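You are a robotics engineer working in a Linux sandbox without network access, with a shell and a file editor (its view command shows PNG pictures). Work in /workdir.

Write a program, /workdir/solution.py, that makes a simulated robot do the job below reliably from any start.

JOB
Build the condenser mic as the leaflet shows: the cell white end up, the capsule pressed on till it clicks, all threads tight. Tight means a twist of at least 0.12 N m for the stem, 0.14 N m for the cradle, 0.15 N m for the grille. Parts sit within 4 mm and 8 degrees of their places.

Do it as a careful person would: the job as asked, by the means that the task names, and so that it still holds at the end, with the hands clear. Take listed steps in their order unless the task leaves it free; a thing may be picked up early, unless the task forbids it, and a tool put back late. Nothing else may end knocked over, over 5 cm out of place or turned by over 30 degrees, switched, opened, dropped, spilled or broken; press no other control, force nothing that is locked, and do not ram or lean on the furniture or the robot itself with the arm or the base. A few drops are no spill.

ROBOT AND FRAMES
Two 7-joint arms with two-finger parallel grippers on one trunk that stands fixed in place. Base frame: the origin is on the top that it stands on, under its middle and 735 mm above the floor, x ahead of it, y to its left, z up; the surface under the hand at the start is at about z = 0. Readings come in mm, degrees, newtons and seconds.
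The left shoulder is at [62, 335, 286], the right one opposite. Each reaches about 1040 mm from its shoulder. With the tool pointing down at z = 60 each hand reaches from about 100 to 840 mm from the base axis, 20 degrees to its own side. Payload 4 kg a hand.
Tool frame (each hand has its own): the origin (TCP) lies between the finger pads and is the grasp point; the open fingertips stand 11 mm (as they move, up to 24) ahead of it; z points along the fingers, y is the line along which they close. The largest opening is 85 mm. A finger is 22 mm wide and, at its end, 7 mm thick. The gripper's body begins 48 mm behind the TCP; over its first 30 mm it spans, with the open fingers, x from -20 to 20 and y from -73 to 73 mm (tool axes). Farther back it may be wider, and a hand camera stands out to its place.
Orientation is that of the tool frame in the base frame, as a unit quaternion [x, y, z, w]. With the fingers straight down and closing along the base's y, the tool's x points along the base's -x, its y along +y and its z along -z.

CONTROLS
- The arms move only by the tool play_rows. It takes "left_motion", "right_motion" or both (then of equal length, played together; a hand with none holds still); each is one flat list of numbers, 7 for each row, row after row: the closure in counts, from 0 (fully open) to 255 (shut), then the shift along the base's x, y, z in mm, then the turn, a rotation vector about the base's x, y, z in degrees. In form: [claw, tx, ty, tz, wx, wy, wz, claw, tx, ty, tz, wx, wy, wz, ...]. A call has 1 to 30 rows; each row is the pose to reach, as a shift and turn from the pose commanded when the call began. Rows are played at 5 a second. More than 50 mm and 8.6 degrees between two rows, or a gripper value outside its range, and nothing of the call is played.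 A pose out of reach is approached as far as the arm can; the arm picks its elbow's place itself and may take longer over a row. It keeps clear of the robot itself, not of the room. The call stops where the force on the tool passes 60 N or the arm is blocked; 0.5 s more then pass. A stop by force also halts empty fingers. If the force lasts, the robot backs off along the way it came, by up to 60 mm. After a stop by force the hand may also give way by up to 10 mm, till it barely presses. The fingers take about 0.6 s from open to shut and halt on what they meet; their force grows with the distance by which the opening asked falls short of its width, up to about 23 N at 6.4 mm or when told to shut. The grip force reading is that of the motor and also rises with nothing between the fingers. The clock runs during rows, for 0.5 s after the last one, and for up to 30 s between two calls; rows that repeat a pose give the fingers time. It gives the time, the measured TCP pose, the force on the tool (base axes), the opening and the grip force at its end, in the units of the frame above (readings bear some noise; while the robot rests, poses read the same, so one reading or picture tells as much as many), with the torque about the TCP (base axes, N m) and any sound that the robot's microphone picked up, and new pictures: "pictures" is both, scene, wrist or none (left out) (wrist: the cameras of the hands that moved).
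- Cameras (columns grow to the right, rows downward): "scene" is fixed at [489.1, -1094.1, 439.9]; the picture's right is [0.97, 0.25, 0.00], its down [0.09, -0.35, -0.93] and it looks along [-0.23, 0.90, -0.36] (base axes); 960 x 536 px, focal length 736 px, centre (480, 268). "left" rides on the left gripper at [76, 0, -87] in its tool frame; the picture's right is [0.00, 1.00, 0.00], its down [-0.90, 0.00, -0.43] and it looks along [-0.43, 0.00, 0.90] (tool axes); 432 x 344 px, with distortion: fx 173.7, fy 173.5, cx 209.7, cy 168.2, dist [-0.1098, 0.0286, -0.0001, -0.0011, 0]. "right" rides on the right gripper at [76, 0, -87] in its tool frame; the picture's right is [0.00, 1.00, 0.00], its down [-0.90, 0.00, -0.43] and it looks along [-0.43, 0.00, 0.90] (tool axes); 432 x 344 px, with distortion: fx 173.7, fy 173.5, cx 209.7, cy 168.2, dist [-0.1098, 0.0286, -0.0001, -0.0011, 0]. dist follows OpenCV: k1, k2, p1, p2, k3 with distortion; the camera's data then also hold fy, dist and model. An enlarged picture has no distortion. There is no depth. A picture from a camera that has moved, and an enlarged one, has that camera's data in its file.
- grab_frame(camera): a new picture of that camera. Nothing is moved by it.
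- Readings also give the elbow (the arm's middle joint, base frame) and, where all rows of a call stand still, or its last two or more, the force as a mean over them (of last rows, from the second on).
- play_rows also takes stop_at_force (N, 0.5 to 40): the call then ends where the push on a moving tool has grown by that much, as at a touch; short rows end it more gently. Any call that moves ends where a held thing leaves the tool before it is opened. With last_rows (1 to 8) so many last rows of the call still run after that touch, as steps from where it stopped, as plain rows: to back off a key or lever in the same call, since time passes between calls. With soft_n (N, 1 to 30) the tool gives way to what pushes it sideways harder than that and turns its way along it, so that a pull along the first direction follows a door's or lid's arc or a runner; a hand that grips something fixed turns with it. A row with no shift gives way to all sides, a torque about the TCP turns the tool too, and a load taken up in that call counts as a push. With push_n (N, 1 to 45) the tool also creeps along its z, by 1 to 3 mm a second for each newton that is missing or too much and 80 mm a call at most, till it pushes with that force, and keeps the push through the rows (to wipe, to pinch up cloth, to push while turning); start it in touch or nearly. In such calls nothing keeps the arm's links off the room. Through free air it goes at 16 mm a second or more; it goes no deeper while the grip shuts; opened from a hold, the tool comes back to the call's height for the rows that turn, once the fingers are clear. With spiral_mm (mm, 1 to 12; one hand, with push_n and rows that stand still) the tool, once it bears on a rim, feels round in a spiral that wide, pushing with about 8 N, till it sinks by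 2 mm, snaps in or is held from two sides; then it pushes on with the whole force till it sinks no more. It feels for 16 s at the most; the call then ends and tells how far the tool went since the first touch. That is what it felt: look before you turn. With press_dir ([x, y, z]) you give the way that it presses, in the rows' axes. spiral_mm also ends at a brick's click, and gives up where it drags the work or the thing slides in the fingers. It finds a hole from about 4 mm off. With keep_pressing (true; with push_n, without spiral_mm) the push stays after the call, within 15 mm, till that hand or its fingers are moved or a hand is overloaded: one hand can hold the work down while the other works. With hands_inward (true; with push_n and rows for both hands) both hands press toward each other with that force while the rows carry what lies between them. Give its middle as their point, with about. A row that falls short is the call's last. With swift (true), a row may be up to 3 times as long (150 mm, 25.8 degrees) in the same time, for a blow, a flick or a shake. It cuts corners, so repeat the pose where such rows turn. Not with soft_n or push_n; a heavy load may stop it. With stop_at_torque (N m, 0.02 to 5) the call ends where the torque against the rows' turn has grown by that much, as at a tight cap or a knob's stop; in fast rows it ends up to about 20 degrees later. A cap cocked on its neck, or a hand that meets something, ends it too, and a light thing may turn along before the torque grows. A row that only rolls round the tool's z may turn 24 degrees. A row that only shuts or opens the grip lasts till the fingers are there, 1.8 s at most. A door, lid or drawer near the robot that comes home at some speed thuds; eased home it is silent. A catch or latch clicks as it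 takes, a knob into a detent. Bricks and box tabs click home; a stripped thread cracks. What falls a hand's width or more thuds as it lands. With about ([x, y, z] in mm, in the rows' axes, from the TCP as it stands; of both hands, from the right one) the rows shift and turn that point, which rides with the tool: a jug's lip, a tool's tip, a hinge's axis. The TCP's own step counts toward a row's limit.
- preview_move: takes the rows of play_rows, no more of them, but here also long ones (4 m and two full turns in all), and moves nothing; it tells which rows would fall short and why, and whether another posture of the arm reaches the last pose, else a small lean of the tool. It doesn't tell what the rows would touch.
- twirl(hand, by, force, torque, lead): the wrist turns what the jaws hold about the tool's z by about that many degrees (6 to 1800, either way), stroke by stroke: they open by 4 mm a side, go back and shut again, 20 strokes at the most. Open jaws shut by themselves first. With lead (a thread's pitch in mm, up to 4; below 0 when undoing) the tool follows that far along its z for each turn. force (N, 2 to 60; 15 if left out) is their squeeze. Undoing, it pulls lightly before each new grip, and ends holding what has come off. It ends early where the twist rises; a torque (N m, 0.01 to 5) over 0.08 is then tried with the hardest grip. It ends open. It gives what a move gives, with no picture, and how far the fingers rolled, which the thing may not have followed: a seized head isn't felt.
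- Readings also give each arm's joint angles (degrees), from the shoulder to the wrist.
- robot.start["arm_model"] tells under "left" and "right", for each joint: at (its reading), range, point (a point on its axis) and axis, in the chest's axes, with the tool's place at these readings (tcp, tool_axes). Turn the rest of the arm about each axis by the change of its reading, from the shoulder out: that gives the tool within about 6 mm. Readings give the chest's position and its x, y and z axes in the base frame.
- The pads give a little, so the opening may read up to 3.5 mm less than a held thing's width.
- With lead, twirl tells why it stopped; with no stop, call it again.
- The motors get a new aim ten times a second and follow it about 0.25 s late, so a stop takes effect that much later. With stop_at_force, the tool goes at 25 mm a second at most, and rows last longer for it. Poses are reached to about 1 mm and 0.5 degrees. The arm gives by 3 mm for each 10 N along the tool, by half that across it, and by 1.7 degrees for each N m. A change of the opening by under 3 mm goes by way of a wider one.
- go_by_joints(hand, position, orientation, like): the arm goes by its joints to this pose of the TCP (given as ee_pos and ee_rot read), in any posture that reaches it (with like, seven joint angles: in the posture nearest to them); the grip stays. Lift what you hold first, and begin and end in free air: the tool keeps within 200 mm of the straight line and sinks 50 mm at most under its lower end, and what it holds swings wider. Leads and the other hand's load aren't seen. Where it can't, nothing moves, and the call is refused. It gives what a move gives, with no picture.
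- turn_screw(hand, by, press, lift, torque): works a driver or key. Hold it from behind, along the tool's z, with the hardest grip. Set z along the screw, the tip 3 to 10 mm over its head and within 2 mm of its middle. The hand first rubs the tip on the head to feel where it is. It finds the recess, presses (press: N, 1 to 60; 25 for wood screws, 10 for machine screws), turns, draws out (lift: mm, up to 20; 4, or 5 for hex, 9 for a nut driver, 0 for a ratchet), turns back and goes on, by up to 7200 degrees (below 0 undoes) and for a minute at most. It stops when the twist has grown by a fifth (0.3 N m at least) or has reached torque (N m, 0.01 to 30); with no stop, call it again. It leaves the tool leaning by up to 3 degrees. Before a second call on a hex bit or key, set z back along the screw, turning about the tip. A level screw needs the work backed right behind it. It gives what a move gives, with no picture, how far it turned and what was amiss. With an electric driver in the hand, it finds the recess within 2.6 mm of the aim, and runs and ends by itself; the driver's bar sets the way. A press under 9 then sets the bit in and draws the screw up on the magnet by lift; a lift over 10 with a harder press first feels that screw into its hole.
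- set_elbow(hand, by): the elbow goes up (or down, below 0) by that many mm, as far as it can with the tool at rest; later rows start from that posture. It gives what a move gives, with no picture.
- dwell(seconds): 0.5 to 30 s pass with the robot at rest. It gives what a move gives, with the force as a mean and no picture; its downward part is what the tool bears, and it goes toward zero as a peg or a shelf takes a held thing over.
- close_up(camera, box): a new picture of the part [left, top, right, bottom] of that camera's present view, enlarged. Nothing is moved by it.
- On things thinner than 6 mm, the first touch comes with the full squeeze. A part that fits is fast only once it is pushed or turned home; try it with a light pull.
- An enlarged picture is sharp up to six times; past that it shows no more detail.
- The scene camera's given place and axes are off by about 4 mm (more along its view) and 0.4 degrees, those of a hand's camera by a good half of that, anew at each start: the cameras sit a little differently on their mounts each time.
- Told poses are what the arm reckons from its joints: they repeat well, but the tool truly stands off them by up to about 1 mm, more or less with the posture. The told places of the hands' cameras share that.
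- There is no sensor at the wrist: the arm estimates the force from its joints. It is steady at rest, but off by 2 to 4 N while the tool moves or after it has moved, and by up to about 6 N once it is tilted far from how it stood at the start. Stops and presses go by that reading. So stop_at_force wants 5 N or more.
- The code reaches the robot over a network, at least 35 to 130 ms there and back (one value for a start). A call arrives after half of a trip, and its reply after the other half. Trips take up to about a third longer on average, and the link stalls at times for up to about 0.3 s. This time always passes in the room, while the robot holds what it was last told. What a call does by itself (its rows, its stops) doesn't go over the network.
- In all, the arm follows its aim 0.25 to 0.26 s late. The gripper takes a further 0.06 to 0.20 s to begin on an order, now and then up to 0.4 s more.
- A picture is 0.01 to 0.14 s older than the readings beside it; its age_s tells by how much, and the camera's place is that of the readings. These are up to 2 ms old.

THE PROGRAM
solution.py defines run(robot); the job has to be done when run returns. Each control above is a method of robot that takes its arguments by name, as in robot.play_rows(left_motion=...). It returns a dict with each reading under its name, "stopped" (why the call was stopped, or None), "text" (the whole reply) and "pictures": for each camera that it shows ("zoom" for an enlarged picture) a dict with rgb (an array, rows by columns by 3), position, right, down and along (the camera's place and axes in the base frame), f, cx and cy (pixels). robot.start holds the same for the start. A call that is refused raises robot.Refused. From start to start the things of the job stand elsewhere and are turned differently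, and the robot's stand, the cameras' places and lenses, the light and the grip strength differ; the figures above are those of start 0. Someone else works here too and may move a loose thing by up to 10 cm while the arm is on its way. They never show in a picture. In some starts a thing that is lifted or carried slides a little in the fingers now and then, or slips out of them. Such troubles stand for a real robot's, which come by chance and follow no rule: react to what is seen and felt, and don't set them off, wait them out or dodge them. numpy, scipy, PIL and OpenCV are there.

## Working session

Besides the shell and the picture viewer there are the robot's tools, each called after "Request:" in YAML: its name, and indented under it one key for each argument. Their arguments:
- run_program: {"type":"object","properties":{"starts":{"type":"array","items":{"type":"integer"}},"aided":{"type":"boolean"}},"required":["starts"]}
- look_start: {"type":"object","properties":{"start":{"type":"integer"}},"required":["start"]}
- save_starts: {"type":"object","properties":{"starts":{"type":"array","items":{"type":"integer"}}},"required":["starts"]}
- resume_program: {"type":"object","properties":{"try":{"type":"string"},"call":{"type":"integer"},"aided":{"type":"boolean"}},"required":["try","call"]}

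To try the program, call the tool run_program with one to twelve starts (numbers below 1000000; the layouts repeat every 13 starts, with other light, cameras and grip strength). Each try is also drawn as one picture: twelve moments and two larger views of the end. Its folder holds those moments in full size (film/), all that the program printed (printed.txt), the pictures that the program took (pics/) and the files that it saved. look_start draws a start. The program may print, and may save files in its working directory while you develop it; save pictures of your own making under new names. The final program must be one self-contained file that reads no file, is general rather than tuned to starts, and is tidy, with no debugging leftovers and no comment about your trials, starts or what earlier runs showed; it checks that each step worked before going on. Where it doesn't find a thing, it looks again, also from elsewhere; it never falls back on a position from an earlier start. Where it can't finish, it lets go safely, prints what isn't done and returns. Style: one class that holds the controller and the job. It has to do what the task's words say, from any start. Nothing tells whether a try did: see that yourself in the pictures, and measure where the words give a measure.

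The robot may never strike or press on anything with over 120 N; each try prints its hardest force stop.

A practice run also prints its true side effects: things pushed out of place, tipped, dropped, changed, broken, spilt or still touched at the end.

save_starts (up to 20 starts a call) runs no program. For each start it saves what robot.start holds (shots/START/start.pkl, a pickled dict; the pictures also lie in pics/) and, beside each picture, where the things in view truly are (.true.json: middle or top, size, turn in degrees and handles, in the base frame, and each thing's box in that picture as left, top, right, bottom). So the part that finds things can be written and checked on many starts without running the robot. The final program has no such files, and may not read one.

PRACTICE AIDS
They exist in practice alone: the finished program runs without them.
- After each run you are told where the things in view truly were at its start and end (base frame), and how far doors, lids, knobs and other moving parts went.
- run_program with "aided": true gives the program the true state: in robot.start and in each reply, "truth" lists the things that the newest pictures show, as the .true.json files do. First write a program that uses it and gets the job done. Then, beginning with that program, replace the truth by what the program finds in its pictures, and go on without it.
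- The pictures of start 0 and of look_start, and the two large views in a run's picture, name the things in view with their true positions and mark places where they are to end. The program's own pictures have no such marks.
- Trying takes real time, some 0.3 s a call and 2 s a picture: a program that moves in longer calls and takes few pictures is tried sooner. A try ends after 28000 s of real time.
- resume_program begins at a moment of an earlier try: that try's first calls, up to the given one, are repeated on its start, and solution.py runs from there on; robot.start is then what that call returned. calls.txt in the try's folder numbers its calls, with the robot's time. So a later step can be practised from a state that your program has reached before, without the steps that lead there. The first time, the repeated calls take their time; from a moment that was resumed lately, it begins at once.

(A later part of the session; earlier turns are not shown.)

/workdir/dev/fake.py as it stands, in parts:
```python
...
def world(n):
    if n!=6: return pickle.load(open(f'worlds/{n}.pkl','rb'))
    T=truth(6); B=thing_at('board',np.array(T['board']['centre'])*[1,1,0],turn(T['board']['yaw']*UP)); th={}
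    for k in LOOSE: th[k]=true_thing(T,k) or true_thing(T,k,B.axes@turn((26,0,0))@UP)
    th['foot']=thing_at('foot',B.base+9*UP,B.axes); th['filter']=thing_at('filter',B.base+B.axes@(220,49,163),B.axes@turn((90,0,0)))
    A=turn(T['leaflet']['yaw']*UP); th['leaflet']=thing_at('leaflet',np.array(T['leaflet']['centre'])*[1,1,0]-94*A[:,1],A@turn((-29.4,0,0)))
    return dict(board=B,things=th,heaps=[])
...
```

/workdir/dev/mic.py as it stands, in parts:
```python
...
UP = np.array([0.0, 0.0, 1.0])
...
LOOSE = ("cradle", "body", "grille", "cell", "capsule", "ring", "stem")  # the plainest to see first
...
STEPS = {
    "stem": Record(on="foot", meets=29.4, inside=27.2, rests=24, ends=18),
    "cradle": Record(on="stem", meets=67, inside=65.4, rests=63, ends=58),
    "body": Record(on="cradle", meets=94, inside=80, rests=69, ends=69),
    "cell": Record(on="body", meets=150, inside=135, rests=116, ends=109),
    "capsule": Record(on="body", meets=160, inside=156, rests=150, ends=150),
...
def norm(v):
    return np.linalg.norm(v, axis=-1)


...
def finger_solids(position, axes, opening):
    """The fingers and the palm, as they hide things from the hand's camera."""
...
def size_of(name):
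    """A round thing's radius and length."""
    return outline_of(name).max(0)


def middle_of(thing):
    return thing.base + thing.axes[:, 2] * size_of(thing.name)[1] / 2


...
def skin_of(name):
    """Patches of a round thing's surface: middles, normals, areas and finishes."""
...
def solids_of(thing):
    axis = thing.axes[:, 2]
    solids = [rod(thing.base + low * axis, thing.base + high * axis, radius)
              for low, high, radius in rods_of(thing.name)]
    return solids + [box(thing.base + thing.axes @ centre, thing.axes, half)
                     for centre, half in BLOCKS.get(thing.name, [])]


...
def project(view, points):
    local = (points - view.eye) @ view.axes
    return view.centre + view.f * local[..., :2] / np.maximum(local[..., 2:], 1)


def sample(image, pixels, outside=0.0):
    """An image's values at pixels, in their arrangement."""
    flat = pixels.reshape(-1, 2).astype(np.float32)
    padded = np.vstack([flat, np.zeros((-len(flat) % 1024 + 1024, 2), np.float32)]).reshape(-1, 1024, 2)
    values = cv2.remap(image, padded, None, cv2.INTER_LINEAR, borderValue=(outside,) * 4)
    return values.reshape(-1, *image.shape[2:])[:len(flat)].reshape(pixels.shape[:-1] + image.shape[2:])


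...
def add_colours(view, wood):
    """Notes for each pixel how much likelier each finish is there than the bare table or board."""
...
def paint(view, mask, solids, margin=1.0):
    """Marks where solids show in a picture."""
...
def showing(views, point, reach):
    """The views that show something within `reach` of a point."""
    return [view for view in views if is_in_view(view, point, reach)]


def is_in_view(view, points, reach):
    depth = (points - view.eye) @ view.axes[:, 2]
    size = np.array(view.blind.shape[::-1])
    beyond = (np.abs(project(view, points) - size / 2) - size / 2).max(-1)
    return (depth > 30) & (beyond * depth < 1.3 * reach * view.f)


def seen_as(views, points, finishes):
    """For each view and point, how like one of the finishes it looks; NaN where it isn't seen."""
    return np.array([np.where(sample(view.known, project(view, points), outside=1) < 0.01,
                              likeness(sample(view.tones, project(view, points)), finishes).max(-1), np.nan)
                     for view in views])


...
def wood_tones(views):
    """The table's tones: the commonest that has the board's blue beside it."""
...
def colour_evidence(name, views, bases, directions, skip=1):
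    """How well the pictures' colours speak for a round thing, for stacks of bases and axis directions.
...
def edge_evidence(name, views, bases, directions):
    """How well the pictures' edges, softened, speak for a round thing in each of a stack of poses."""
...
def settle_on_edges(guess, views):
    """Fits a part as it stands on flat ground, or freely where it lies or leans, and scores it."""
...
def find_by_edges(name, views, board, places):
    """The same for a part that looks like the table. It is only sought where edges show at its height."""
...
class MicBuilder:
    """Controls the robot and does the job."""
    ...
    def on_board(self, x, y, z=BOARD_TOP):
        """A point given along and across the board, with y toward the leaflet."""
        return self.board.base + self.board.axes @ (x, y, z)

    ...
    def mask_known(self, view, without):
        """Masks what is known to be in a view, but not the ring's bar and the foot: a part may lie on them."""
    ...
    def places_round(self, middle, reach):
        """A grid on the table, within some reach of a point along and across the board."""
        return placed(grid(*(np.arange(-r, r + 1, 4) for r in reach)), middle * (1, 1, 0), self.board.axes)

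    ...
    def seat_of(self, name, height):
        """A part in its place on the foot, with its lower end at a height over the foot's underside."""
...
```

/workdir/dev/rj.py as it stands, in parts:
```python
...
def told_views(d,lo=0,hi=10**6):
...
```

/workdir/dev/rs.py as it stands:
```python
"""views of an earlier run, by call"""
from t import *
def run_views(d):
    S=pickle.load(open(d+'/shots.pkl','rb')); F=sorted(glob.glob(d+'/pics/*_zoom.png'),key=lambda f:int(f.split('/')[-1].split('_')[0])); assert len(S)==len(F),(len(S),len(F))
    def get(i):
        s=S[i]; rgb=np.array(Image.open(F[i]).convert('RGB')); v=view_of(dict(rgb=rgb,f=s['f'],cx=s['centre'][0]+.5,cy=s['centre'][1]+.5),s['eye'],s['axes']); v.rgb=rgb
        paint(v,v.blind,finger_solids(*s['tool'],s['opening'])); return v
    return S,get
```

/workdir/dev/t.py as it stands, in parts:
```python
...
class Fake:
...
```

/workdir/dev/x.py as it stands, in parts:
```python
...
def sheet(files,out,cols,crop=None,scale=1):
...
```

```bash
cd /workdir/dev; cat t4.py; echo ------; cat rj.py; echo ------; cat dbgrun.py; echo ------; cat stub.py; echo -----; cat sv.py; echo ----; cat build.sh ed.py x.py; ls ../runs; df -h /workdir | tail -1
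```

```text
from rj import *
from fake import world
W=world(6); m=MicBuilder(Fake(6)); m.board=W['board']; m.things=W['things']; m.board.foot=m.things['foot']
for n in('stem','cradle'): m.things[n]=m.seat_of(n,STEPS[n].ends); m.put_on.append(n)
V=[v for v in told_views('025_start45',250,380) if v.f>200]; print(len(V),[v.call for v in V[::6]])
for k in range(0,54,18):
    G=V[k:k+18]; wood=wood_tones(G)
    for v in G:
        paint(v,v.blind,finger_solids(*v.tool,85)); add_colours(v,wood); m.mask_known(v,without=LOOSE[1:6]+('filter',)); paint(v,v.known,solids_of(m.things['filter'])+solids_of(m.things['ring']),1.5)
    P=m.places_round(m.on_board(0,-10,0),(380,250))
    for f in (find_by_colour,find_by_edges):
        t=time.time(); g=f('body',G,m.board,P); print(f.__name__,g and (middle_of(g),g.axes[:,2],round(g.support,2),round(g.evidence),round(g.score)),f'{time.time()-t:.1f}s',flush=True)
m.things['body']=g; m.hand='left'
try: p=m.plan_for('body'); print(p.hand,p.cost,p.goal)
except Setback as e: print(e)
------
"""views of a run without the harness: told camera poses"""
from t import *
def told_views(d,lo=0,hi=10**6):
    out=[]
    for f in sorted(glob.glob(f'/workdir/runs/{d}/pics/*_zoom.json'),key=lambda f:int(f.split('/')[-1].split('_')[0])):
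        c=int(f.split('/')[-1].split('_')[0])
        if not lo<=c<=hi: continue
        j=json.load(open(f)); rgb=np.array(Image.open(f[:-4]+'png').convert('RGB')); A=np.array([j['right'],j['down'],j['along']]).T
        v=view_of(dict(j,rgb=rgb),np.array(j['position']),A); v.rgb=rgb; v.call=c
        T=A@turn(CAMERA.turn).T; v.tool=(v.eye-T@CAMERA.offset,T); out.append(v)
    return out
------
"""development harness: logs to a file, saves fits as pictures"""
import sys,time,pickle,traceback,os; sys.path.insert(0,'/workdir/dev')
import importlib.util, shutil
shutil.copy(os.environ.get('MIC','/workdir/dev/mic.py'),'mic_used.py')
spec=importlib.util.spec_from_file_location('mic','mic_used.py'); mic=importlib.util.module_from_spec(spec); sys.modules['mic']=mic; spec.loader.exec_module(mic)
from mic import *
np.set_printoptions(precision=2,suppress=True,linewidth=400,legacy='1.25')
NAME={'trim ring':'ring','pop filter':'filter'}
def short(n): n=n.replace('microphone ',''); return NAME.get(n,n)
LIMIT=2700
class Dev(MicBuilder):
    def __init__(s,robot):
        s.f=open('log.txt','w'); s.t0=time.time(); s.n=0; s.T={}; s.k=0; s.recent=[]; s.tw=[]; s.shots=[]; super().__init__(robot); os.makedirs('fit',exist_ok=True)
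        orig=mic.refine
        def refine(thing,views,slack,*a,**k):
            g=orig(thing,views,slack,*a,**k); g.views=views if len(views)<=2 else []; g.many=len(views)>2; s.recent.append(g); del s.recent[:-8]; return g
        mic.refine=refine
        for name in ('fit_in_hand','fit_at_rest','fit_filter_in_hand'):
            def wrap(f=getattr(mic,name),name=name):
                def g(*a,**k):
                    r=f(*a,**k); s.show(name,r,a[0]); return r
                return g
            setattr(mic,name,wrap())
        ov=mic.view_of
        def view_of(p,*a):
            v=ov(p,*a); v.rgb=p['rgb']; v.call=s.n; return v
        mic.view_of=view_of
    def show(s,tag,g,guess):
        ims=[]
        for v in g.views[:3]:
            im=(v.rgb*(1-.3*v.blind[...,None])).astype(np.uint8)
            p,_=edges_of(g.name,(v.eye-g.base)@g.axes,2.0)
            for u in project(v,placed(p,g.base,g.axes)):
                if np.all(np.abs(u)<5000): cv2.circle(im,tuple(np.round(u*16).astype(int)),12,(255,0,255),-1,cv2.LINE_AA,4)
            cv2.putText(im,f'{s.n} {tag} {g.name} {g.support:.2f}',(4,16),0,.5,(255,255,0)); ims.append(im)
        cv2.imwrite(f'fit/{s.n:04d}_{tag}_{g.name}.jpg',np.hstack(ims)[...,::-1])
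        d=end_of(g)[0]-end_of(guess)[0]; t=s.T.get('body' if g.name=='head' else g.name); e=''
        if t and t['call']>=s.n-2: e=f"truth err {middle_of(g)-t['centre']-(g.name=='head')*9.5*UP} tilt {t['tilt']}"
        s.log(' ',tag,g.name,f'sup {g.support:.2f} d',d,f'rot {angle_between(end_of(g)[1],end_of(guess)[1]):.1f} tilt {angle_between(end_of(g)[1],UP):.1f}',e)
    def call(s,c,**k):
        if time.time()-s.t0>LIMIT or s.n>3000 or os.path.exists('/workdir/STOP'): raise KeyError('guard')
        s.n+=1
        try: r=super().call(c,**k)
        except Setback as e: s.log('  refused',str(e)[:150]); raise
        if 'spiral_mm' in k: s.log('spiral',s.height_held(s.hand))
        for t in r.get('truth',[]): s.T[short(t['name'])]=dict(t,call=s.n)
        extra=[l for l in r['text'].splitlines() if l.startswith('heard') or 'out of reach' in l]
        if extra or r['stopped']: s.log('  !',c,r['stopped'],extra,{h:s.force(h).round(1).tolist() for h in HANDS if h+'_motion' in k})
        return r
    def snap(s,h,*a,**k):
        v=super().snap(h,*a,**k)
        s.shots.append(dict(call=s.n,hand=h,tool=s.pose(h),opening=s.opening(h),eye=v.eye,axes=v.axes,f=v.f,centre=v.centre,load=s.load[h] and thing_at(s.load[h].name,s.load[h].base,s.load[h].axes),truth={k:t for k,t in s.T.items() if t['call']==s.n})); return v
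    def log(s,*a): print(f"[{s.n} t={s.state['time_s']:.0f} rt={time.time()-s.t0:.0f}]",*a,file=s.f,flush=True)
    def note(s,g):
        ok=super().note(g)
        if g is None: s.log('  note None')
        elif g.many or hasattr(g,"score") or not ok:
            t=s.T.get(g.name); s.log('  note',g.name,ok,f'{g.support:.2f}',((middle_of(g)-s.board.base)@s.board.axes).round(),f'tilt {angle_between(end_of(g)[1],UP):.0f}',t and middle_of(g)-t['centre'])
        return ok
    def plan_for(s,n):
        p=super().plan_for(n); T=s.things[n]
        s.log(f"PLAN {n} {p.hand} cost {p.cost:.0f} tilt {angle_between((T.axes@p.grasp[1])[:,2],-UP):.0f} slant {angle_between(p.grasp[1][:,2],-UP):.0f}",'' if not p.goal else (((p.goal.base-s.board.base)@s.board.axes).round(),p.goal.axes[:,2].round(1))); return p
    def force(s,h): return np.array(s.state[h+'_wrist_force'])
    def check_mount(s,h,n,*a,**k):
        old=s.things[n]; old=thing_at(n,old.base,old.axes); s.recent.clear()
        try: return super().check_mount(h,n,*a,**k)
        finally:
            F=[g for g in s.recent if g.name in(n,'head') and g.views]
            if F: g=max(F,key=lambda g:g.support); s.show('mount',g,old)
    def is_in_place(s,h,n):
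        r=super().is_in_place(h,n); s.show('inspect',s.recent[-1],s.things[n]); s.log('inspect',n,r,'  TRUE',{k:(t['centre'],t['tilt'],t['yaw']) for k,t in s.T.items() if k in(n,'foot')}); return r
    def lower(s,h,by,**k):
        r=super().lower(h,by,**k); L=s.load[h]
        s.log('lowered',L and (L.name,round(s.height_held(h),1),STEPS[L.name].rests),f'{r:.1f}/{by:.1f}',s.force(h),'clicked',s.clicked,s.popped); return r
    def insert(s,h,n):
        r=super().insert(h,n); s.log('inserted',n,'firm',r); return r
    def twist(s,h): s.tw.append(super().twist(h)); return s.tw[-1]
    def tighten(s,h,n):
        s.tw=[]
        try: super().tighten(h,n)
        finally: s.log('tighten',n,round(s.turned[n]),np.round(100*np.array(s.idle_twists[n])).astype(int),np.round(100*np.array(s.tw)).astype(int))
    def hold_body(s):
        h=super().hold_body(); s.log('holding',h,s.posture(h)); return h
    def persist(s,action,*a):
        def logged(f):
            def g(*a,**k):
                try: return f(*a,**k)
                except Setback as e: s.log('SETBACK',f.__name__,e); raise
            return g
        s.recover=logged(lambda *a,**k:MicBuilder.recover(s,*a,**k)); return super().persist(logged(action),*a)
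    def close_on(s,h,n):
        f=s.force(h)
        try: super().close_on(h,n)
        finally: s.log('  closed',h,n,s.opening(h),s.state[h+'_grasp_force'],'dF',s.force(h)-f) if n not in s.put_on or n=='body' else 0
def run(robot,cls=Dev):
    m=cls(robot)
    try: m.build()
    except Exception: m.log(traceback.format_exc()); print(traceback.format_exc()[-300:])
    finally:
        m.log('END',m.put_on); pickle.dump(m.shots,open('shots.pkl','wb')); print('put on',len(m.put_on),'t',m.state['time_s']); import resource; m.log('rss',resource.getrusage(0).ru_maxrss/1e3,'cpu',time.process_time())
------
import sys
sys.path.insert(0, '/workdir/dev')
from dbgrun import run
-----
"""replays the first survey of a run with the present code"""
from rs import *
class Re(MicBuilder):
    def note(s,g):
        ok=super().note(g); s.last[g.name if g else None]=g; return ok
    def view_from_above(s,x,y):
        idx=s.groups.pop(0); hand=s.S[idx[0]]['hand']; s.hand=hand
        s.extra=[i for i in range(idx[-1]+1,idx[-1]+2) if s.S[i]['f']<200]
        return s.colour_in(hand,[s.get(i) for i in idx],without=STEPS)
    def snap(s,*a,**k): return s.get(s.extra[0])
def one(d):
    S,get=run_views(d); n=int(d.split('start')[-1])
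    m=Re(Fake(n%13)); m.S,m.get,m.last=S,get,{}
    idx=[i for i,s in enumerate(S) if i>5 and s['f']>200][:18]; m.groups=[idx[:6],idx[6:12],idx[12:]]
    T={}
    for i in range(idx[-1]+1): T.update(S[i]['truth'])
    b=T['board']; m.board=thing_at('board',np.array(b['centre'])*[1,1,0],turn(b['yaw']*UP)); m.board.foot=None
    t0=time.time(); m.survey(); out=[]
    for k in ('foot','filter')+LOOSE:
        g=m.things.get(k)
        if g is None: out.append(f'{k} NONE'); continue
        e=middle_of(g)-T[k]['centre']; tilt=angle_between(end_of(g)[1],UP)
        if k in('foot','filter'): e[2]=0
        bad=norm(e)>3 or abs(tilt-T[k]['tilt'])>3
        out.append(f"{k} {norm(e):.1f} {tilt:.0f}/{T[k]['tilt']} s{g.support:.2f}{' BAD '+str(e) if bad else ''}")
    print(d.split('/')[-1],f'{time.time()-t0:.0f}s',' | '.join(out),flush=True)
    return m
if __name__=='__main__':
    for d in sys.argv[1:]: one('/workdir/runs/'+d)
    import resource; print(resource.getrusage(0).ru_maxrss/1e3)
----
#!/bin/bash
cd /workdir/dev; cat src/*.py > mic.py; python3 -c "import mic"
def sub(f,a,b):
    import glob
    f=glob.glob(f'/workdir/dev/src/{f}*')[0] if f[0].isdigit() else f
    s=open(f).read(); assert s.count(a)==1,(f,a,s.count(a)); open(f,'w').write(s.replace(a,b))
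def between(f,a,b,new):
    import glob
    f=glob.glob(f'/workdir/dev/src/{f}*')[0] if f[0].isdigit() else f
    s=open(f).read(); i=s.index(a); j=s.index(b,i+1) if b else len(s); open(f,'w').write(s[:i]+new+s[j:])
"""scratch library for experiments"""
import numpy as np, time, pickle, cv2
from scipy.spatial.transform import Rotation as Rot
from PIL import Image
np.set_printoptions(precision=2,suppress=True,linewidth=160)
def rv(v): return Rot.from_rotvec(np.radians(v)).as_matrix()
def down(yaw,tilt=0):
    """tool down; tool x (camera side) points to heading yaw; tilt>0 leans the tool's back away from the camera side (camera goes up)"""
    c,s=np.cos(np.radians(yaw)),np.sin(np.radians(yaw))
    R=np.array([[c,s,0],[s,-c,0],[0,0,-1.]]).T
    return R@rv([0,tilt,0])
class Arm:
    def __init__(s,m,chest):
        s.q0=np.array(m['at']); s.lim=np.array(m['range']); s.pt=np.array(m['point'])+chest; s.ax=np.array(m['axis']); s.ax/=np.linalg.norm(s.ax,axis=1)[:,None]
        s.tcp=np.array(m['tcp'])+chest; s.R0=np.array(m['tool_axes']).T
    def fk(s,q):
        R=np.eye(3); t=np.zeros(3); P=[];A=[]
        for i in range(7):
            P.append(R@s.pt[i]+t); A.append(R@s.ax[i])
            Q=rv(s.ax[i]*(q[i]-s.q0[i])); t=R@(s.pt[i]-Q@s.pt[i])+t; R=R@Q
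        return R@s.tcp+t,R@s.R0,np.array(P),np.array(A)
    def ik(s,p,R,q):
        q=np.array(q,float); q[2]=0; idx=[0,1,3,4,5,6]
        for it in range(200):
            pp,RR,P,A=s.fk(q)
            e=np.r_[(p-pp)/300,Rot.from_matrix(R@RR.T).as_rotvec()]
            if np.linalg.norm(e)<1e-4: break
            J=np.vstack([np.cross(A,pp-P).T/300,A.T])[:,idx]
            d=J.T@np.linalg.solve(J@J.T+1e-3*np.eye(6),e); d*=min(1,.3/np.abs(d).max())
            q[idx]+=np.degrees(d)
        q=(q+180)%360-180
        return q,np.linalg.norm(e)
class X:
    def __init__(s,robot):
        s.r=robot; s.s=dict(robot.start); s.claw={'left':0,'right':0}; s.n=0; s.truth={}; s.t0=time.time()
        am=robot.start.get('arm_model') or pickle.load(open('/workdir/shots/0/start.pkl','rb'))['arm_model']
        s.arm={h:Arm(am[h],np.array([0,0,285.7])) for h in ('left','right')}
        for h in s.claw:
            if s.s.get(h+'_grasp_force',0)>5: s.claw[h]=255
            elif h+'_opening' in s.s: s.claw[h]=s.counts(s.s[h+'_opening'])
        s.take(robot.start)
    def counts(s,w): return float(np.clip((85.2-w)/85.2*255*0.9,0,255))
    def take(s,r):
        s.n+=1
        s.s.update({k:v for k,v in r.items() if k not in('pictures',)})
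        for t in r.get('truth',[]): s.truth[t['name'].replace('microphone ','')]=t
        return r
    def pose(s,h): return np.array(s.s[h+'_ee_pos']),Rot.from_quat(s.s[h+'_ee_rot']).as_matrix()
    def q(s,h): return np.array(s.s[h+'_joint angles'])
    def show(s,h,tag,r=None):
        r=r or s.s
        extra=[l for l in r['text'].split('\n') if not l.startswith(('left_','right_','time_s','chest','left joints','right joints'))]
        print(f"#{s.n-1} {tag}: t={s.s['time_s']} rt={time.time()-s.t0:.0f} p={s.s[h+'_ee_pos']} F={s.s[h+'_wrist_force']} T={s.s[h+'_torque']} w={s.s[h+'_opening']} g={s.s[h+'_grasp_force']} q={np.round(s.q(h)).astype(int).tolist()} {extra}")
    def rel(s,h,d=(0,0,0),w=(0,0,0),claw=None,step=40,n=None,hold=0,**kw):
        if claw is not None: s.claw[h]=claw
        d=np.array(d,float); w=np.array(w,float)
        n=n or max(1,int(np.ceil(max(np.linalg.norm(d)/step,np.linalg.norm(w)/8))))
        rows=[]
        for i in list(range(1,n+1))+[n]*hold: rows+=[s.claw[h],*(d*i/n),*(w*i/n)]
        return s.take(s.r.play_rows(**{h+'_motion':[float(v) for v in rows]},pictures='none',**kw))
    def to(s,h,p,R=None,**kw):
        p0,R0=s.pose(h)
        w=np.zeros(3) if R is None else Rot.from_matrix(R@R0.T).as_rotvec(degrees=True)
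        return s.rel(h,np.array(p)-p0,w,**kw)
    def joints(s,h,p,R):
        p=np.array(p,float); a=s.arm[h]
        q=s.q(h).copy(); q[4]=0
        q,e=a.ik(p,R,q)
        r=s.take(s.r.go_by_joints(hand=h,position=p.tolist(),orientation=Rot.from_matrix(R).as_quat().tolist(),like=q.tolist()))
        print('   like',q,round(e,4))
        return r
    def grip(s,h,claw): return s.rel(h,claw=claw,n=1)
    def zoom(s,cam,P,size,name=None):
        """zoom on a point; size = mm across the picture height"""
        c=s.cam(cam); v=np.array(P)-c['position']; z=v@c['along']; x,y=v@c['right']/z,v@c['down']/z
        h=size/2/z*c['f']
        if cam!='scene':
            k=c['dist']; r2=x*x+y*y; g=1+k[0]*r2+k[1]*r2*r2; x*=g;y*=g
        u,v=c['cx']+c['f']*x,c['cy']+c['f']*y
        W,H=(960,536) if cam=='scene' else (432,344)
        b=[max(0,u-h),max(0,v-h),min(W,u+h),min(H,v+h)]
        r=s.take(s.r.close_up(camera=cam,box=[int(round(a)) for a in b]))
        z=r['pictures']['zoom']
        if name:
            z=dict(z); z['state']={k:v for k,v in s.s.items() if k not in('arm_model','text')}; z['cam']=cam
            pickle.dump(z,open(name+'.pkl','wb')); Image.fromarray(z['rgb']).save(name+'.png')
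        return z
    def cam(s,cam):
        if cam=='scene':
            if 'scene' not in s.r.start['pictures']:
                s.r.start['pictures']['scene']=s.take(s.r.grab_frame(camera='scene'))['pictures']['scene']
            return s.r.start['pictures']['scene']
        p,R=s.pose(cam)
        return dict(position=p+R@[76,0,-87],right=R[:,1],down=R@[-.9023,0,-.431],along=R@[-.431,0,.9023],f=173.7,cx=209.7,cy=168.2,dist=[-.1098,.0286])
def sheet(files,out,cols,crop=None,scale=1):
    I=[np.array(Image.open(f).convert('RGB')) if isinstance(f,str) else f for f in files]
    if crop: I=[i[:,max(0,(i.shape[1]-crop)//2):(i.shape[1]+crop)//2] for i in I]
    H=max(i.shape[0] for i in I); W=max(i.shape[1] for i in I)
    rows=-(-len(I)//cols); O=np.zeros((H*rows,W*cols,3),np.uint8)
    for k,i in enumerate(I): O[k//cols*H:k//cols*H+i.shape[0],k%cols*W:k%cols*W+i.shape[1]]=i
    if scale!=1: O=cv2.resize(O,None,fx=scale,fy=scale,interpolation=cv2.INTER_AREA if scale<1 else cv2.INTER_CUBIC)
    Image.fromarray(O).save(out)
002_start6
003_start9
004_start9
005_start9
006_start9
007_start9
008_start9
009_start9
010_start9
011_start9
012_start9
013_start9
014_start9
015_start8
016_start0
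017_start14
017_start15
017_start16
017_start17
017_start18
017_start19
017_start20
017_start21
017_start22
017_start23
017_start24
017_start25
018_start14
018_start18
018_start24
019_start1
019_start10
019_start7
019_start9
020_start0
020_start1
020_start10
020_start7
020_start8
020_start9
021_start1
021_start2
021_start3
021_start4
021_start6
021_start8
021_start9
022_start2
022_start3
022_start4
022_start6
022_start7
022_start9
023_start11
023_start12
023_start2
023_start3
023_start4
023_start5
023_start6
024_start11
024_start26
024_start3
024_start33
024_start34
024_start4
024_start6
025_start40
025_start41
025_start42
025_start43
025_start44
025_start45
025_start46
025_start47
025_start48
025_start49
025_start51
/dev/vda        252G  3.5G   78G   5% /
```

```bash
cd /workdir/runs; for d in 025_*; do echo "== $d"; cat $d/printed.txt; tail -1 $d/calls.txt | cut -c1-150; done
```

```text
== 025_start40
The microphone is built.
529 765.2 s go_by_joints
== 025_start41
The microphone is built.
559 795.3 s go_by_joints
== 025_start42
Setback: the grille was not where it had been.
Setback: the grille was not where it had been.
The microphone is built.
633 856.4 s go_by_joints
== 025_start43
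The microphone is built.
639 983.4 s go_by_joints
== 025_start44
The microphone is built.
552 799.8 s go_by_joints
== 025_start45
Setback: the body is not between the fingers.
Setback: the body is nowhere to be seen.
Setback: the body is nowhere to be seen.
Setback: the body is nowhere to be seen.
Setback: the body is nowhere to be seen.
Setback: the body is nowhere to be seen.
Setback: the body is nowhere to be seen.
Not done: body, cell, capsule, ring, grille, filter.
374 518.3 s go_by_joints
== 025_start46
Setback: go_by_joints was refused: it found no way there; nothing moved.
The microphone is built.
540 772.3 s go_by_joints
== 025_start47
The microphone is built.
584 817.0 s go_by_joints
== 025_start48
The microphone is built.
492 687.1 s go_by_joints
== 025_start49
Setback: the capsule was not where it had been.
The microphone is built.
557 741.4 s go_by_joints
== 025_start51
Setback: the stem was not where it had been.
Setback: the stem was not where it had been.
The microphone is built.
570 765.1 s go_by_joints
```

```bash
cd /workdir/dev; export OMP_NUM_THREADS=1 OPENBLAS_NUM_THREADS=1; ./build.sh; cat t.py fake.py rs.py | head -90; cat > t5.py <<'E'
from rj import *
from x import sheet
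V=[v for v in told_views('025_start45',250,380) if v.f>200]
P=np.array([121,-231,21.])
ims=[]
for v in V[:54]:
    if is_in_view(v,P,5):
        u=project(v,P); im=v.rgb.copy(); cv2.circle(im,tuple(np.round(u).astype(int)),90,(255,0,255),1); cv2.putText(im,str(v.call),(4,16),0,.6,(255,255,0)); ims.append(im)
print(len(ims),ims[0].shape); sheet(ims,'/tmp/a.png',3,scale=.8)
E
python3 t5.py
```

```text
"""offline helpers"""
import sys,json,pickle,glob,time; sys.path.insert(0,'/workdir/dev')
import numpy as np, cv2
from PIL import Image
from x import sheet
import mic
from mic import *
np.set_printoptions(precision=2,suppress=True,linewidth=170)
NAME={'trim ring':'ring','pop filter':'filter'}
def short(n): n=n.replace('microphone ',''); return NAME.get(n,n)
def truth(s):
    T={}
    for c in ['scene','left','right']:
        for t in json.load(open(f'/workdir/shots/{s%13}/pics/000_{c}.true.json'))['things']: T.setdefault(short(t['name']),t)
    return T
def seed_world(m,T):
    b=T['board']; m.board=Record(centre=np.array(b['centre'])*[1,1,0],axes=turn([0,0,b['yaw']]))
    m.main,m.helper='right','left'
    l=T['leaflet']; m.clutter=[box(l['centre'],turn([0,0,l['yaw']])@turn([-28,0,0]),(210,30,150)), rod(np.array(T['filter']['centre'])*[1,1,0],np.array(T['filter']['centre'])*[1,1,0]+[0,0,200],36)]
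class Fake:
    class Refused(Exception): pass
    def __init__(s,n): s.start=pickle.load(open(f'/workdir/shots/{n}/start.pkl','rb'))
    def go_by_joints(s,hand,position,orientation,like):
        print('   go',hand,np.round(position),np.round(like))
        return {'stopped':None,'text':'',hand+'_ee_pos':position,hand+'_ee_rot':orientation,hand+'_joint angles':like}
def load(s):
    f=glob.glob(f'/workdir/runs/01[6-7]_start{s}/data.pkl')[-1]; return pickle.load(open(f,'rb'))
STARTS=[0,14,15,16,17,18,20,21,22,23,24,25]
def draw(rgb,view,things,k=2,cols=((255,0,255),(0,255,0),(0,255,255),(255,255,0),(255,0,0),(255,255,255)),sp=None):
    im=cv2.resize(rgb,None,fx=k,fy=k,interpolation=cv2.INTER_CUBIC)
    for i,t in enumerate(things):
        p,_=edges_of(t.name,(view.eye-t.base)@t.axes,sp or SPACING.get(t.name,2.0))
        for u in (project(view,placed(p,t.base,t.axes))+.5)*k-.5:
            if np.all(np.abs(u)<5000): cv2.circle(im,tuple(np.round(u*16).astype(int)),10,cols[i%len(cols)],-1,cv2.LINE_AA,4)
    return im
def ortho(d,view,centre,axes,half,res):
    g=np.arange(-half,half+1e-6,res); P=centre+g[None,:,None]*axes[:,0]-g[:,None,None]*axes[:,1]
    return sample(d['rgb'],project(view,P))
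C0=np.array([75.7,0,-87.4]); A0=Rotation.from_rotvec([-20,-20,88.3],degrees=True).as_matrix()
def vw(d,m=np.zeros(6)):
    P,A=d['tool']; return view_of(d,P+A@(C0+A0@m[:3]),A@A0@turn(m[3:]))
_M={}
def mount(s):
    if s not in _M:
        F=[d for d in load(s)['data'] if d['tag']=='finger' and d['hand']=='right']; V=[vw(d) for d in F]
        g=refine(thing_at('fingers',*F[0]['tool']),V,[3,3,3,.25,.25,.25],blurs=(4,3,2,1.2,.7,.4,.2,.1,.1),pivot=V[0].eye)
        _M[s]=((V[0].eye-g.base)@g.axes,g.axes.T@V[0].axes,g.support)
    return _M[s]
def cv(d,s):
    c,a,_=mount(s); P,A=d['tool']; v=view_of(d,P+A@c,A@a); v.rgb=d['rgb']; v.tool=d['tool']; return v
def true_thing(T,n,axis=None):
    t=T[n]; L=size_of(n)[1]
    if axis is None and t['tilt']<5: return thing_at(n,[*t['centre'][:2],t['foot_top_z'][0]],np.eye(3))
    if axis is not None: return thing_at(n,np.array(t['centre'])-unit(axis)*L/2,axes_along(axis))
def prep(d,s,wood=None):
    v=cv(d,s); paint(v,v.blind,finger_solids(*d['tool'],d['opening']))
    paint(v,v.blind,TRUNK+[rod((62,y,0),(62,y,340),52) for y in(-335,335)],3)
    return v if wood is None else add_colours(v,wood)
def rect_axis(t): return np.round(t.axes[:,2],2)
"""kinematic dry run: no physics, perception replaced by the saved world"""
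from t import *
import copy
class Kin:
    class Refused(Exception): pass
    def __init__(s,n): s.start=pickle.load(open(f'/workdir/shots/{n}/start.pkl','rb')); s.m=None; s.n=0; s.tz=0
    def rep(s,h,p,A,q): return {'stopped':None,'text':'',h+'_ee_pos':p,h+'_ee_rot':Rotation.from_matrix(A).as_quat(),h+'_joint angles':q}
    def go_by_joints(s,hand,position,orientation,like):
        s.n+=1; return s.rep(hand,position,Rotation.from_quat(orientation).as_matrix(),like)
    def play_rows(s,pictures,left_motion=None,right_motion=None,**k):
        h='left' if left_motion else 'right'; r=np.array(left_motion or right_motion).reshape(-1,7)[-1]; p,A=s.m.pose(h); p=p+r[1:4]; A=turn(r[4:])@A
        q0=s.m.posture(h); c=[inverse(s.m.arms[h],p[None],A[None],f) for f in (0,1)]
        q,room=min(c,key=lambda c:np.abs(c[0][0]-q0)[:6].max()); q=q[0]
        if np.abs(r[1:]).max()<1e-6: q=q0
        elif room[0]<-10: print('   !! limit',h,q.round(),room)
        o=s.rep(h,p,A,q); o[h+'_opening']=max(OPEN-r[0]/3,s.m.w.get(h,0) if r[0]>250 else 0); return o
class Dry(MicBuilder):
    w={}
    def log(s,*a):
        if a[0] in('SETBACK','holding','no hold'): print('  ',*a)
    def route(s,h,g):
        try: return super().route(h,g)
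        except Setback:
            E=np.array([s.posture(h),g]); so=s.floor()+s.obstacles(h); b=s.carried_balls(h)
            print('   route',E.round(),forward(s.arms[h],E)[0].round(),s.postures_gap(h,E,so,b)); 
            for e in E:
                G=[s.postures_gap(h,e[None],[x],b)[0] for x in so]; i=np.argmin(G); print('     ',G[i],so[i].centre,so[i].half)
            raise
    def close_on(s,h,n): s.w[h]=GRIPS[n].width; super().close_on(h,n)
    def calibrate(s,h): pass
    def glimpse_board(s): s.W['board'].foot=None; return s.W['board']
10 (343, 432, 3)
```

View /tmp/a.png

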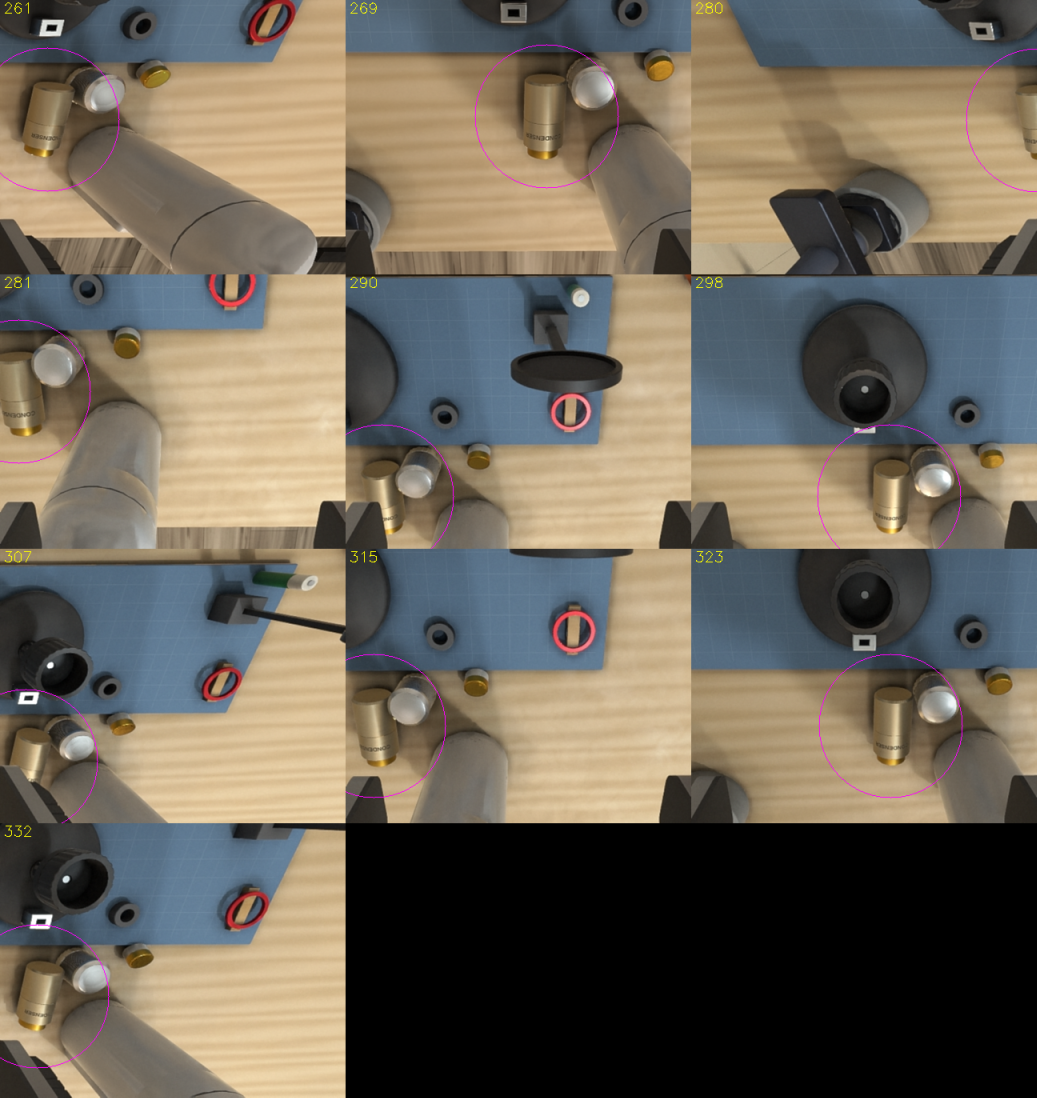

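```bash
cd /workdir/dev; export OMP_NUM_THREADS=1 OPENBLAS_NUM_THREADS=1; cat > t6.py <<'E'
from rj import *
from fake import world
W=world(6); m=MicBuilder(Fake(6)); m.board=W['board']; m.things=W['things']; m.board.foot=m.things['foot']
print([k for k in W], len(W.get('heaps',[])))
m.heaps=W.get('heaps',[])
for n in('stem','cradle'): m.things[n]=m.seat_of(n,STEPS[n].ends); m.put_on.append(n)
V=[v for v in told_views('025_start45',250,380) if v.f>200]
T=None
for k in range(0,54,18):
    G=V[k:k+18]; wood=wood_tones(G)
    for v in G:
        paint(v,v.blind,finger_solids(*v.tool,85)); add_colours(v,wood); m.mask_known(v,without=LOOSE[1:6]+('filter',)); paint(v,v.known,solids_of(m.things['filter'])+solids_of(m.things['ring']),1.5)
    P=m.places_round(m.on_board(0,-10,0),(380,250))
    if T is None: T=find_by_edges('body',G,m.board,P); print(middle_of(T),T.axes[:,2])
    mid=middle_of(T); i=np.unravel_index(norm((P-mid)[...,:2]).argmin(),P.shape[:2])
    name='body'; radius,length=size_of(name); views=G; places=P
    finishes = set(skin_of(name)[3]) - {"brass", "bore"}
    heights = np.arange(5, length + 15, 12)[:, None, None] * UP
    hints = [seen_as(views, places + height, finishes) > 0.3 for height in heights]
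    hints = np.any([hint.sum(0) >= 2 for hint in hints], 0)
    reach = int(max(radius, length / 3) / norm(places[0, 1] - places[0, 0])) | 1
    u=ndimage.uniform_filter(hints.astype(float), reach + 2)
    print('hint at true',u[i],'reach',reach,'places',(u>.1).sum(),'colour ev',colour_evidence(name,G,T.base[None],T.axes[None,:,2]),'edge ev',edge_evidence(name,G,T.base[None],T.axes[None,:,2]))
    g=settle_on_edges(T,showing(G,mid,100)); print('  true settled',round(g.support,2),round(g.evidence),round(g.score))
    pl=P[::2,::2]
    busy = sum(sample(cv2.blur(np.float32(norm(view.edges) > 1) * (1 - view.known), (55, 55)), project(view, pl + radius * UP)) for view in views)
    print('  busy rank',(busy>busy[i[0]//2,i[1]//2]).sum(),busy.size)
    for f in (find_by_colour,find_by_edges):
        t=time.time(); g=f('body',G,m.board,P); print('  ',f.__name__,g and (middle_of(g),g.axes[:,2],round(g.support,2),round(g.evidence),round(g.score)),f'{time.time()-t:.1f}s',flush=True)
E
python3 t6.py; sed -n '/^def world/,/^if __name/p' fake.py; cat rs.py
```

```text
['board', 'things', 'heaps'] 0
[ 119.61 -228.59   22.05] [-1.    0.   -0.04]
hint at true 0.012345679012345678 reach 7 places 278 colour ev [5141.92] edge ev [53.82]
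  true settled 0.52 367 7438
  busy rank 106 6048
   find_by_colour (array([ 164.71, -316.45,   18.3 ]), array([-0.04, -0.99, -0.12]), np.float64(0.18), -90, 2819) 3.4s
   find_by_edges (array([ 119.61, -228.59,   22.05]), array([-1.  ,  0.  , -0.04]), np.float64(0.52), 367, 7431) 19.6s
hint at true 0.0 reach 7 places 212 colour ev [2565.67] edge ev [38.33]
  true settled 0.56 303 4763
  busy rank 376 6048
   find_by_colour (array([ 156.96, -324.47,   40.7 ]), array([-0.71, -0.64,  0.3 ]), np.float64(0.11), -154, 3154) 1.6s
   find_by_edges (array([ 376.77, -583.07,   28.72]), array([-0.02,  0.95,  0.3 ]), np.float64(0.31), 125, 989) 17.4s
hint at true 0.0 reach 7 places 226 colour ev [4337.14] edge ev [49.04]
  true settled 0.57 427 7218
  busy rank 74 6048
   find_by_colour (array([ 150.98, -360.36,   26.49]), array([ 0.69,  0.7 , -0.21]), np.float64(0.11), -209, 3268) 2.6s
   find_by_edges (array([ 118.64, -233.2 ,   19.51]), array([-1.  ,  0.01, -0.  ]), np.float64(0.58), 438, 7471) 16.0s
def world(n):
    if n!=6: return pickle.load(open(f'worlds/{n}.pkl','rb'))
    T=truth(6); B=thing_at('board',np.array(T['board']['centre'])*[1,1,0],turn(T['board']['yaw']*UP)); th={}
    for k in LOOSE: th[k]=true_thing(T,k) or true_thing(T,k,B.axes@turn((26,0,0))@UP)
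    th['foot']=thing_at('foot',B.base+9*UP,B.axes); th['filter']=thing_at('filter',B.base+B.axes@(220,49,163),B.axes@turn((90,0,0)))
    A=turn(T['leaflet']['yaw']*UP); th['leaflet']=thing_at('leaflet',np.array(T['leaflet']['centre'])*[1,1,0]-94*A[:,1],A@turn((-29.4,0,0)))
    return dict(board=B,things=th,heaps=[])
if __name__=='__main__':
"""views of an earlier run, by call"""
from t import *
def run_views(d):
    S=pickle.load(open(d+'/shots.pkl','rb')); F=sorted(glob.glob(d+'/pics/*_zoom.png'),key=lambda f:int(f.split('/')[-1].split('_')[0])); assert len(S)==len(F),(len(S),len(F))
    def get(i):
        s=S[i]; rgb=np.array(Image.open(F[i]).convert('RGB')); v=view_of(dict(rgb=rgb,f=s['f'],cx=s['centre'][0]+.5,cy=s['centre'][1]+.5),s['eye'],s['axes']); v.rgb=rgb
        paint(v,v.blind,finger_solids(*s['tool'],s['opening'])); return v
    return S,get
```

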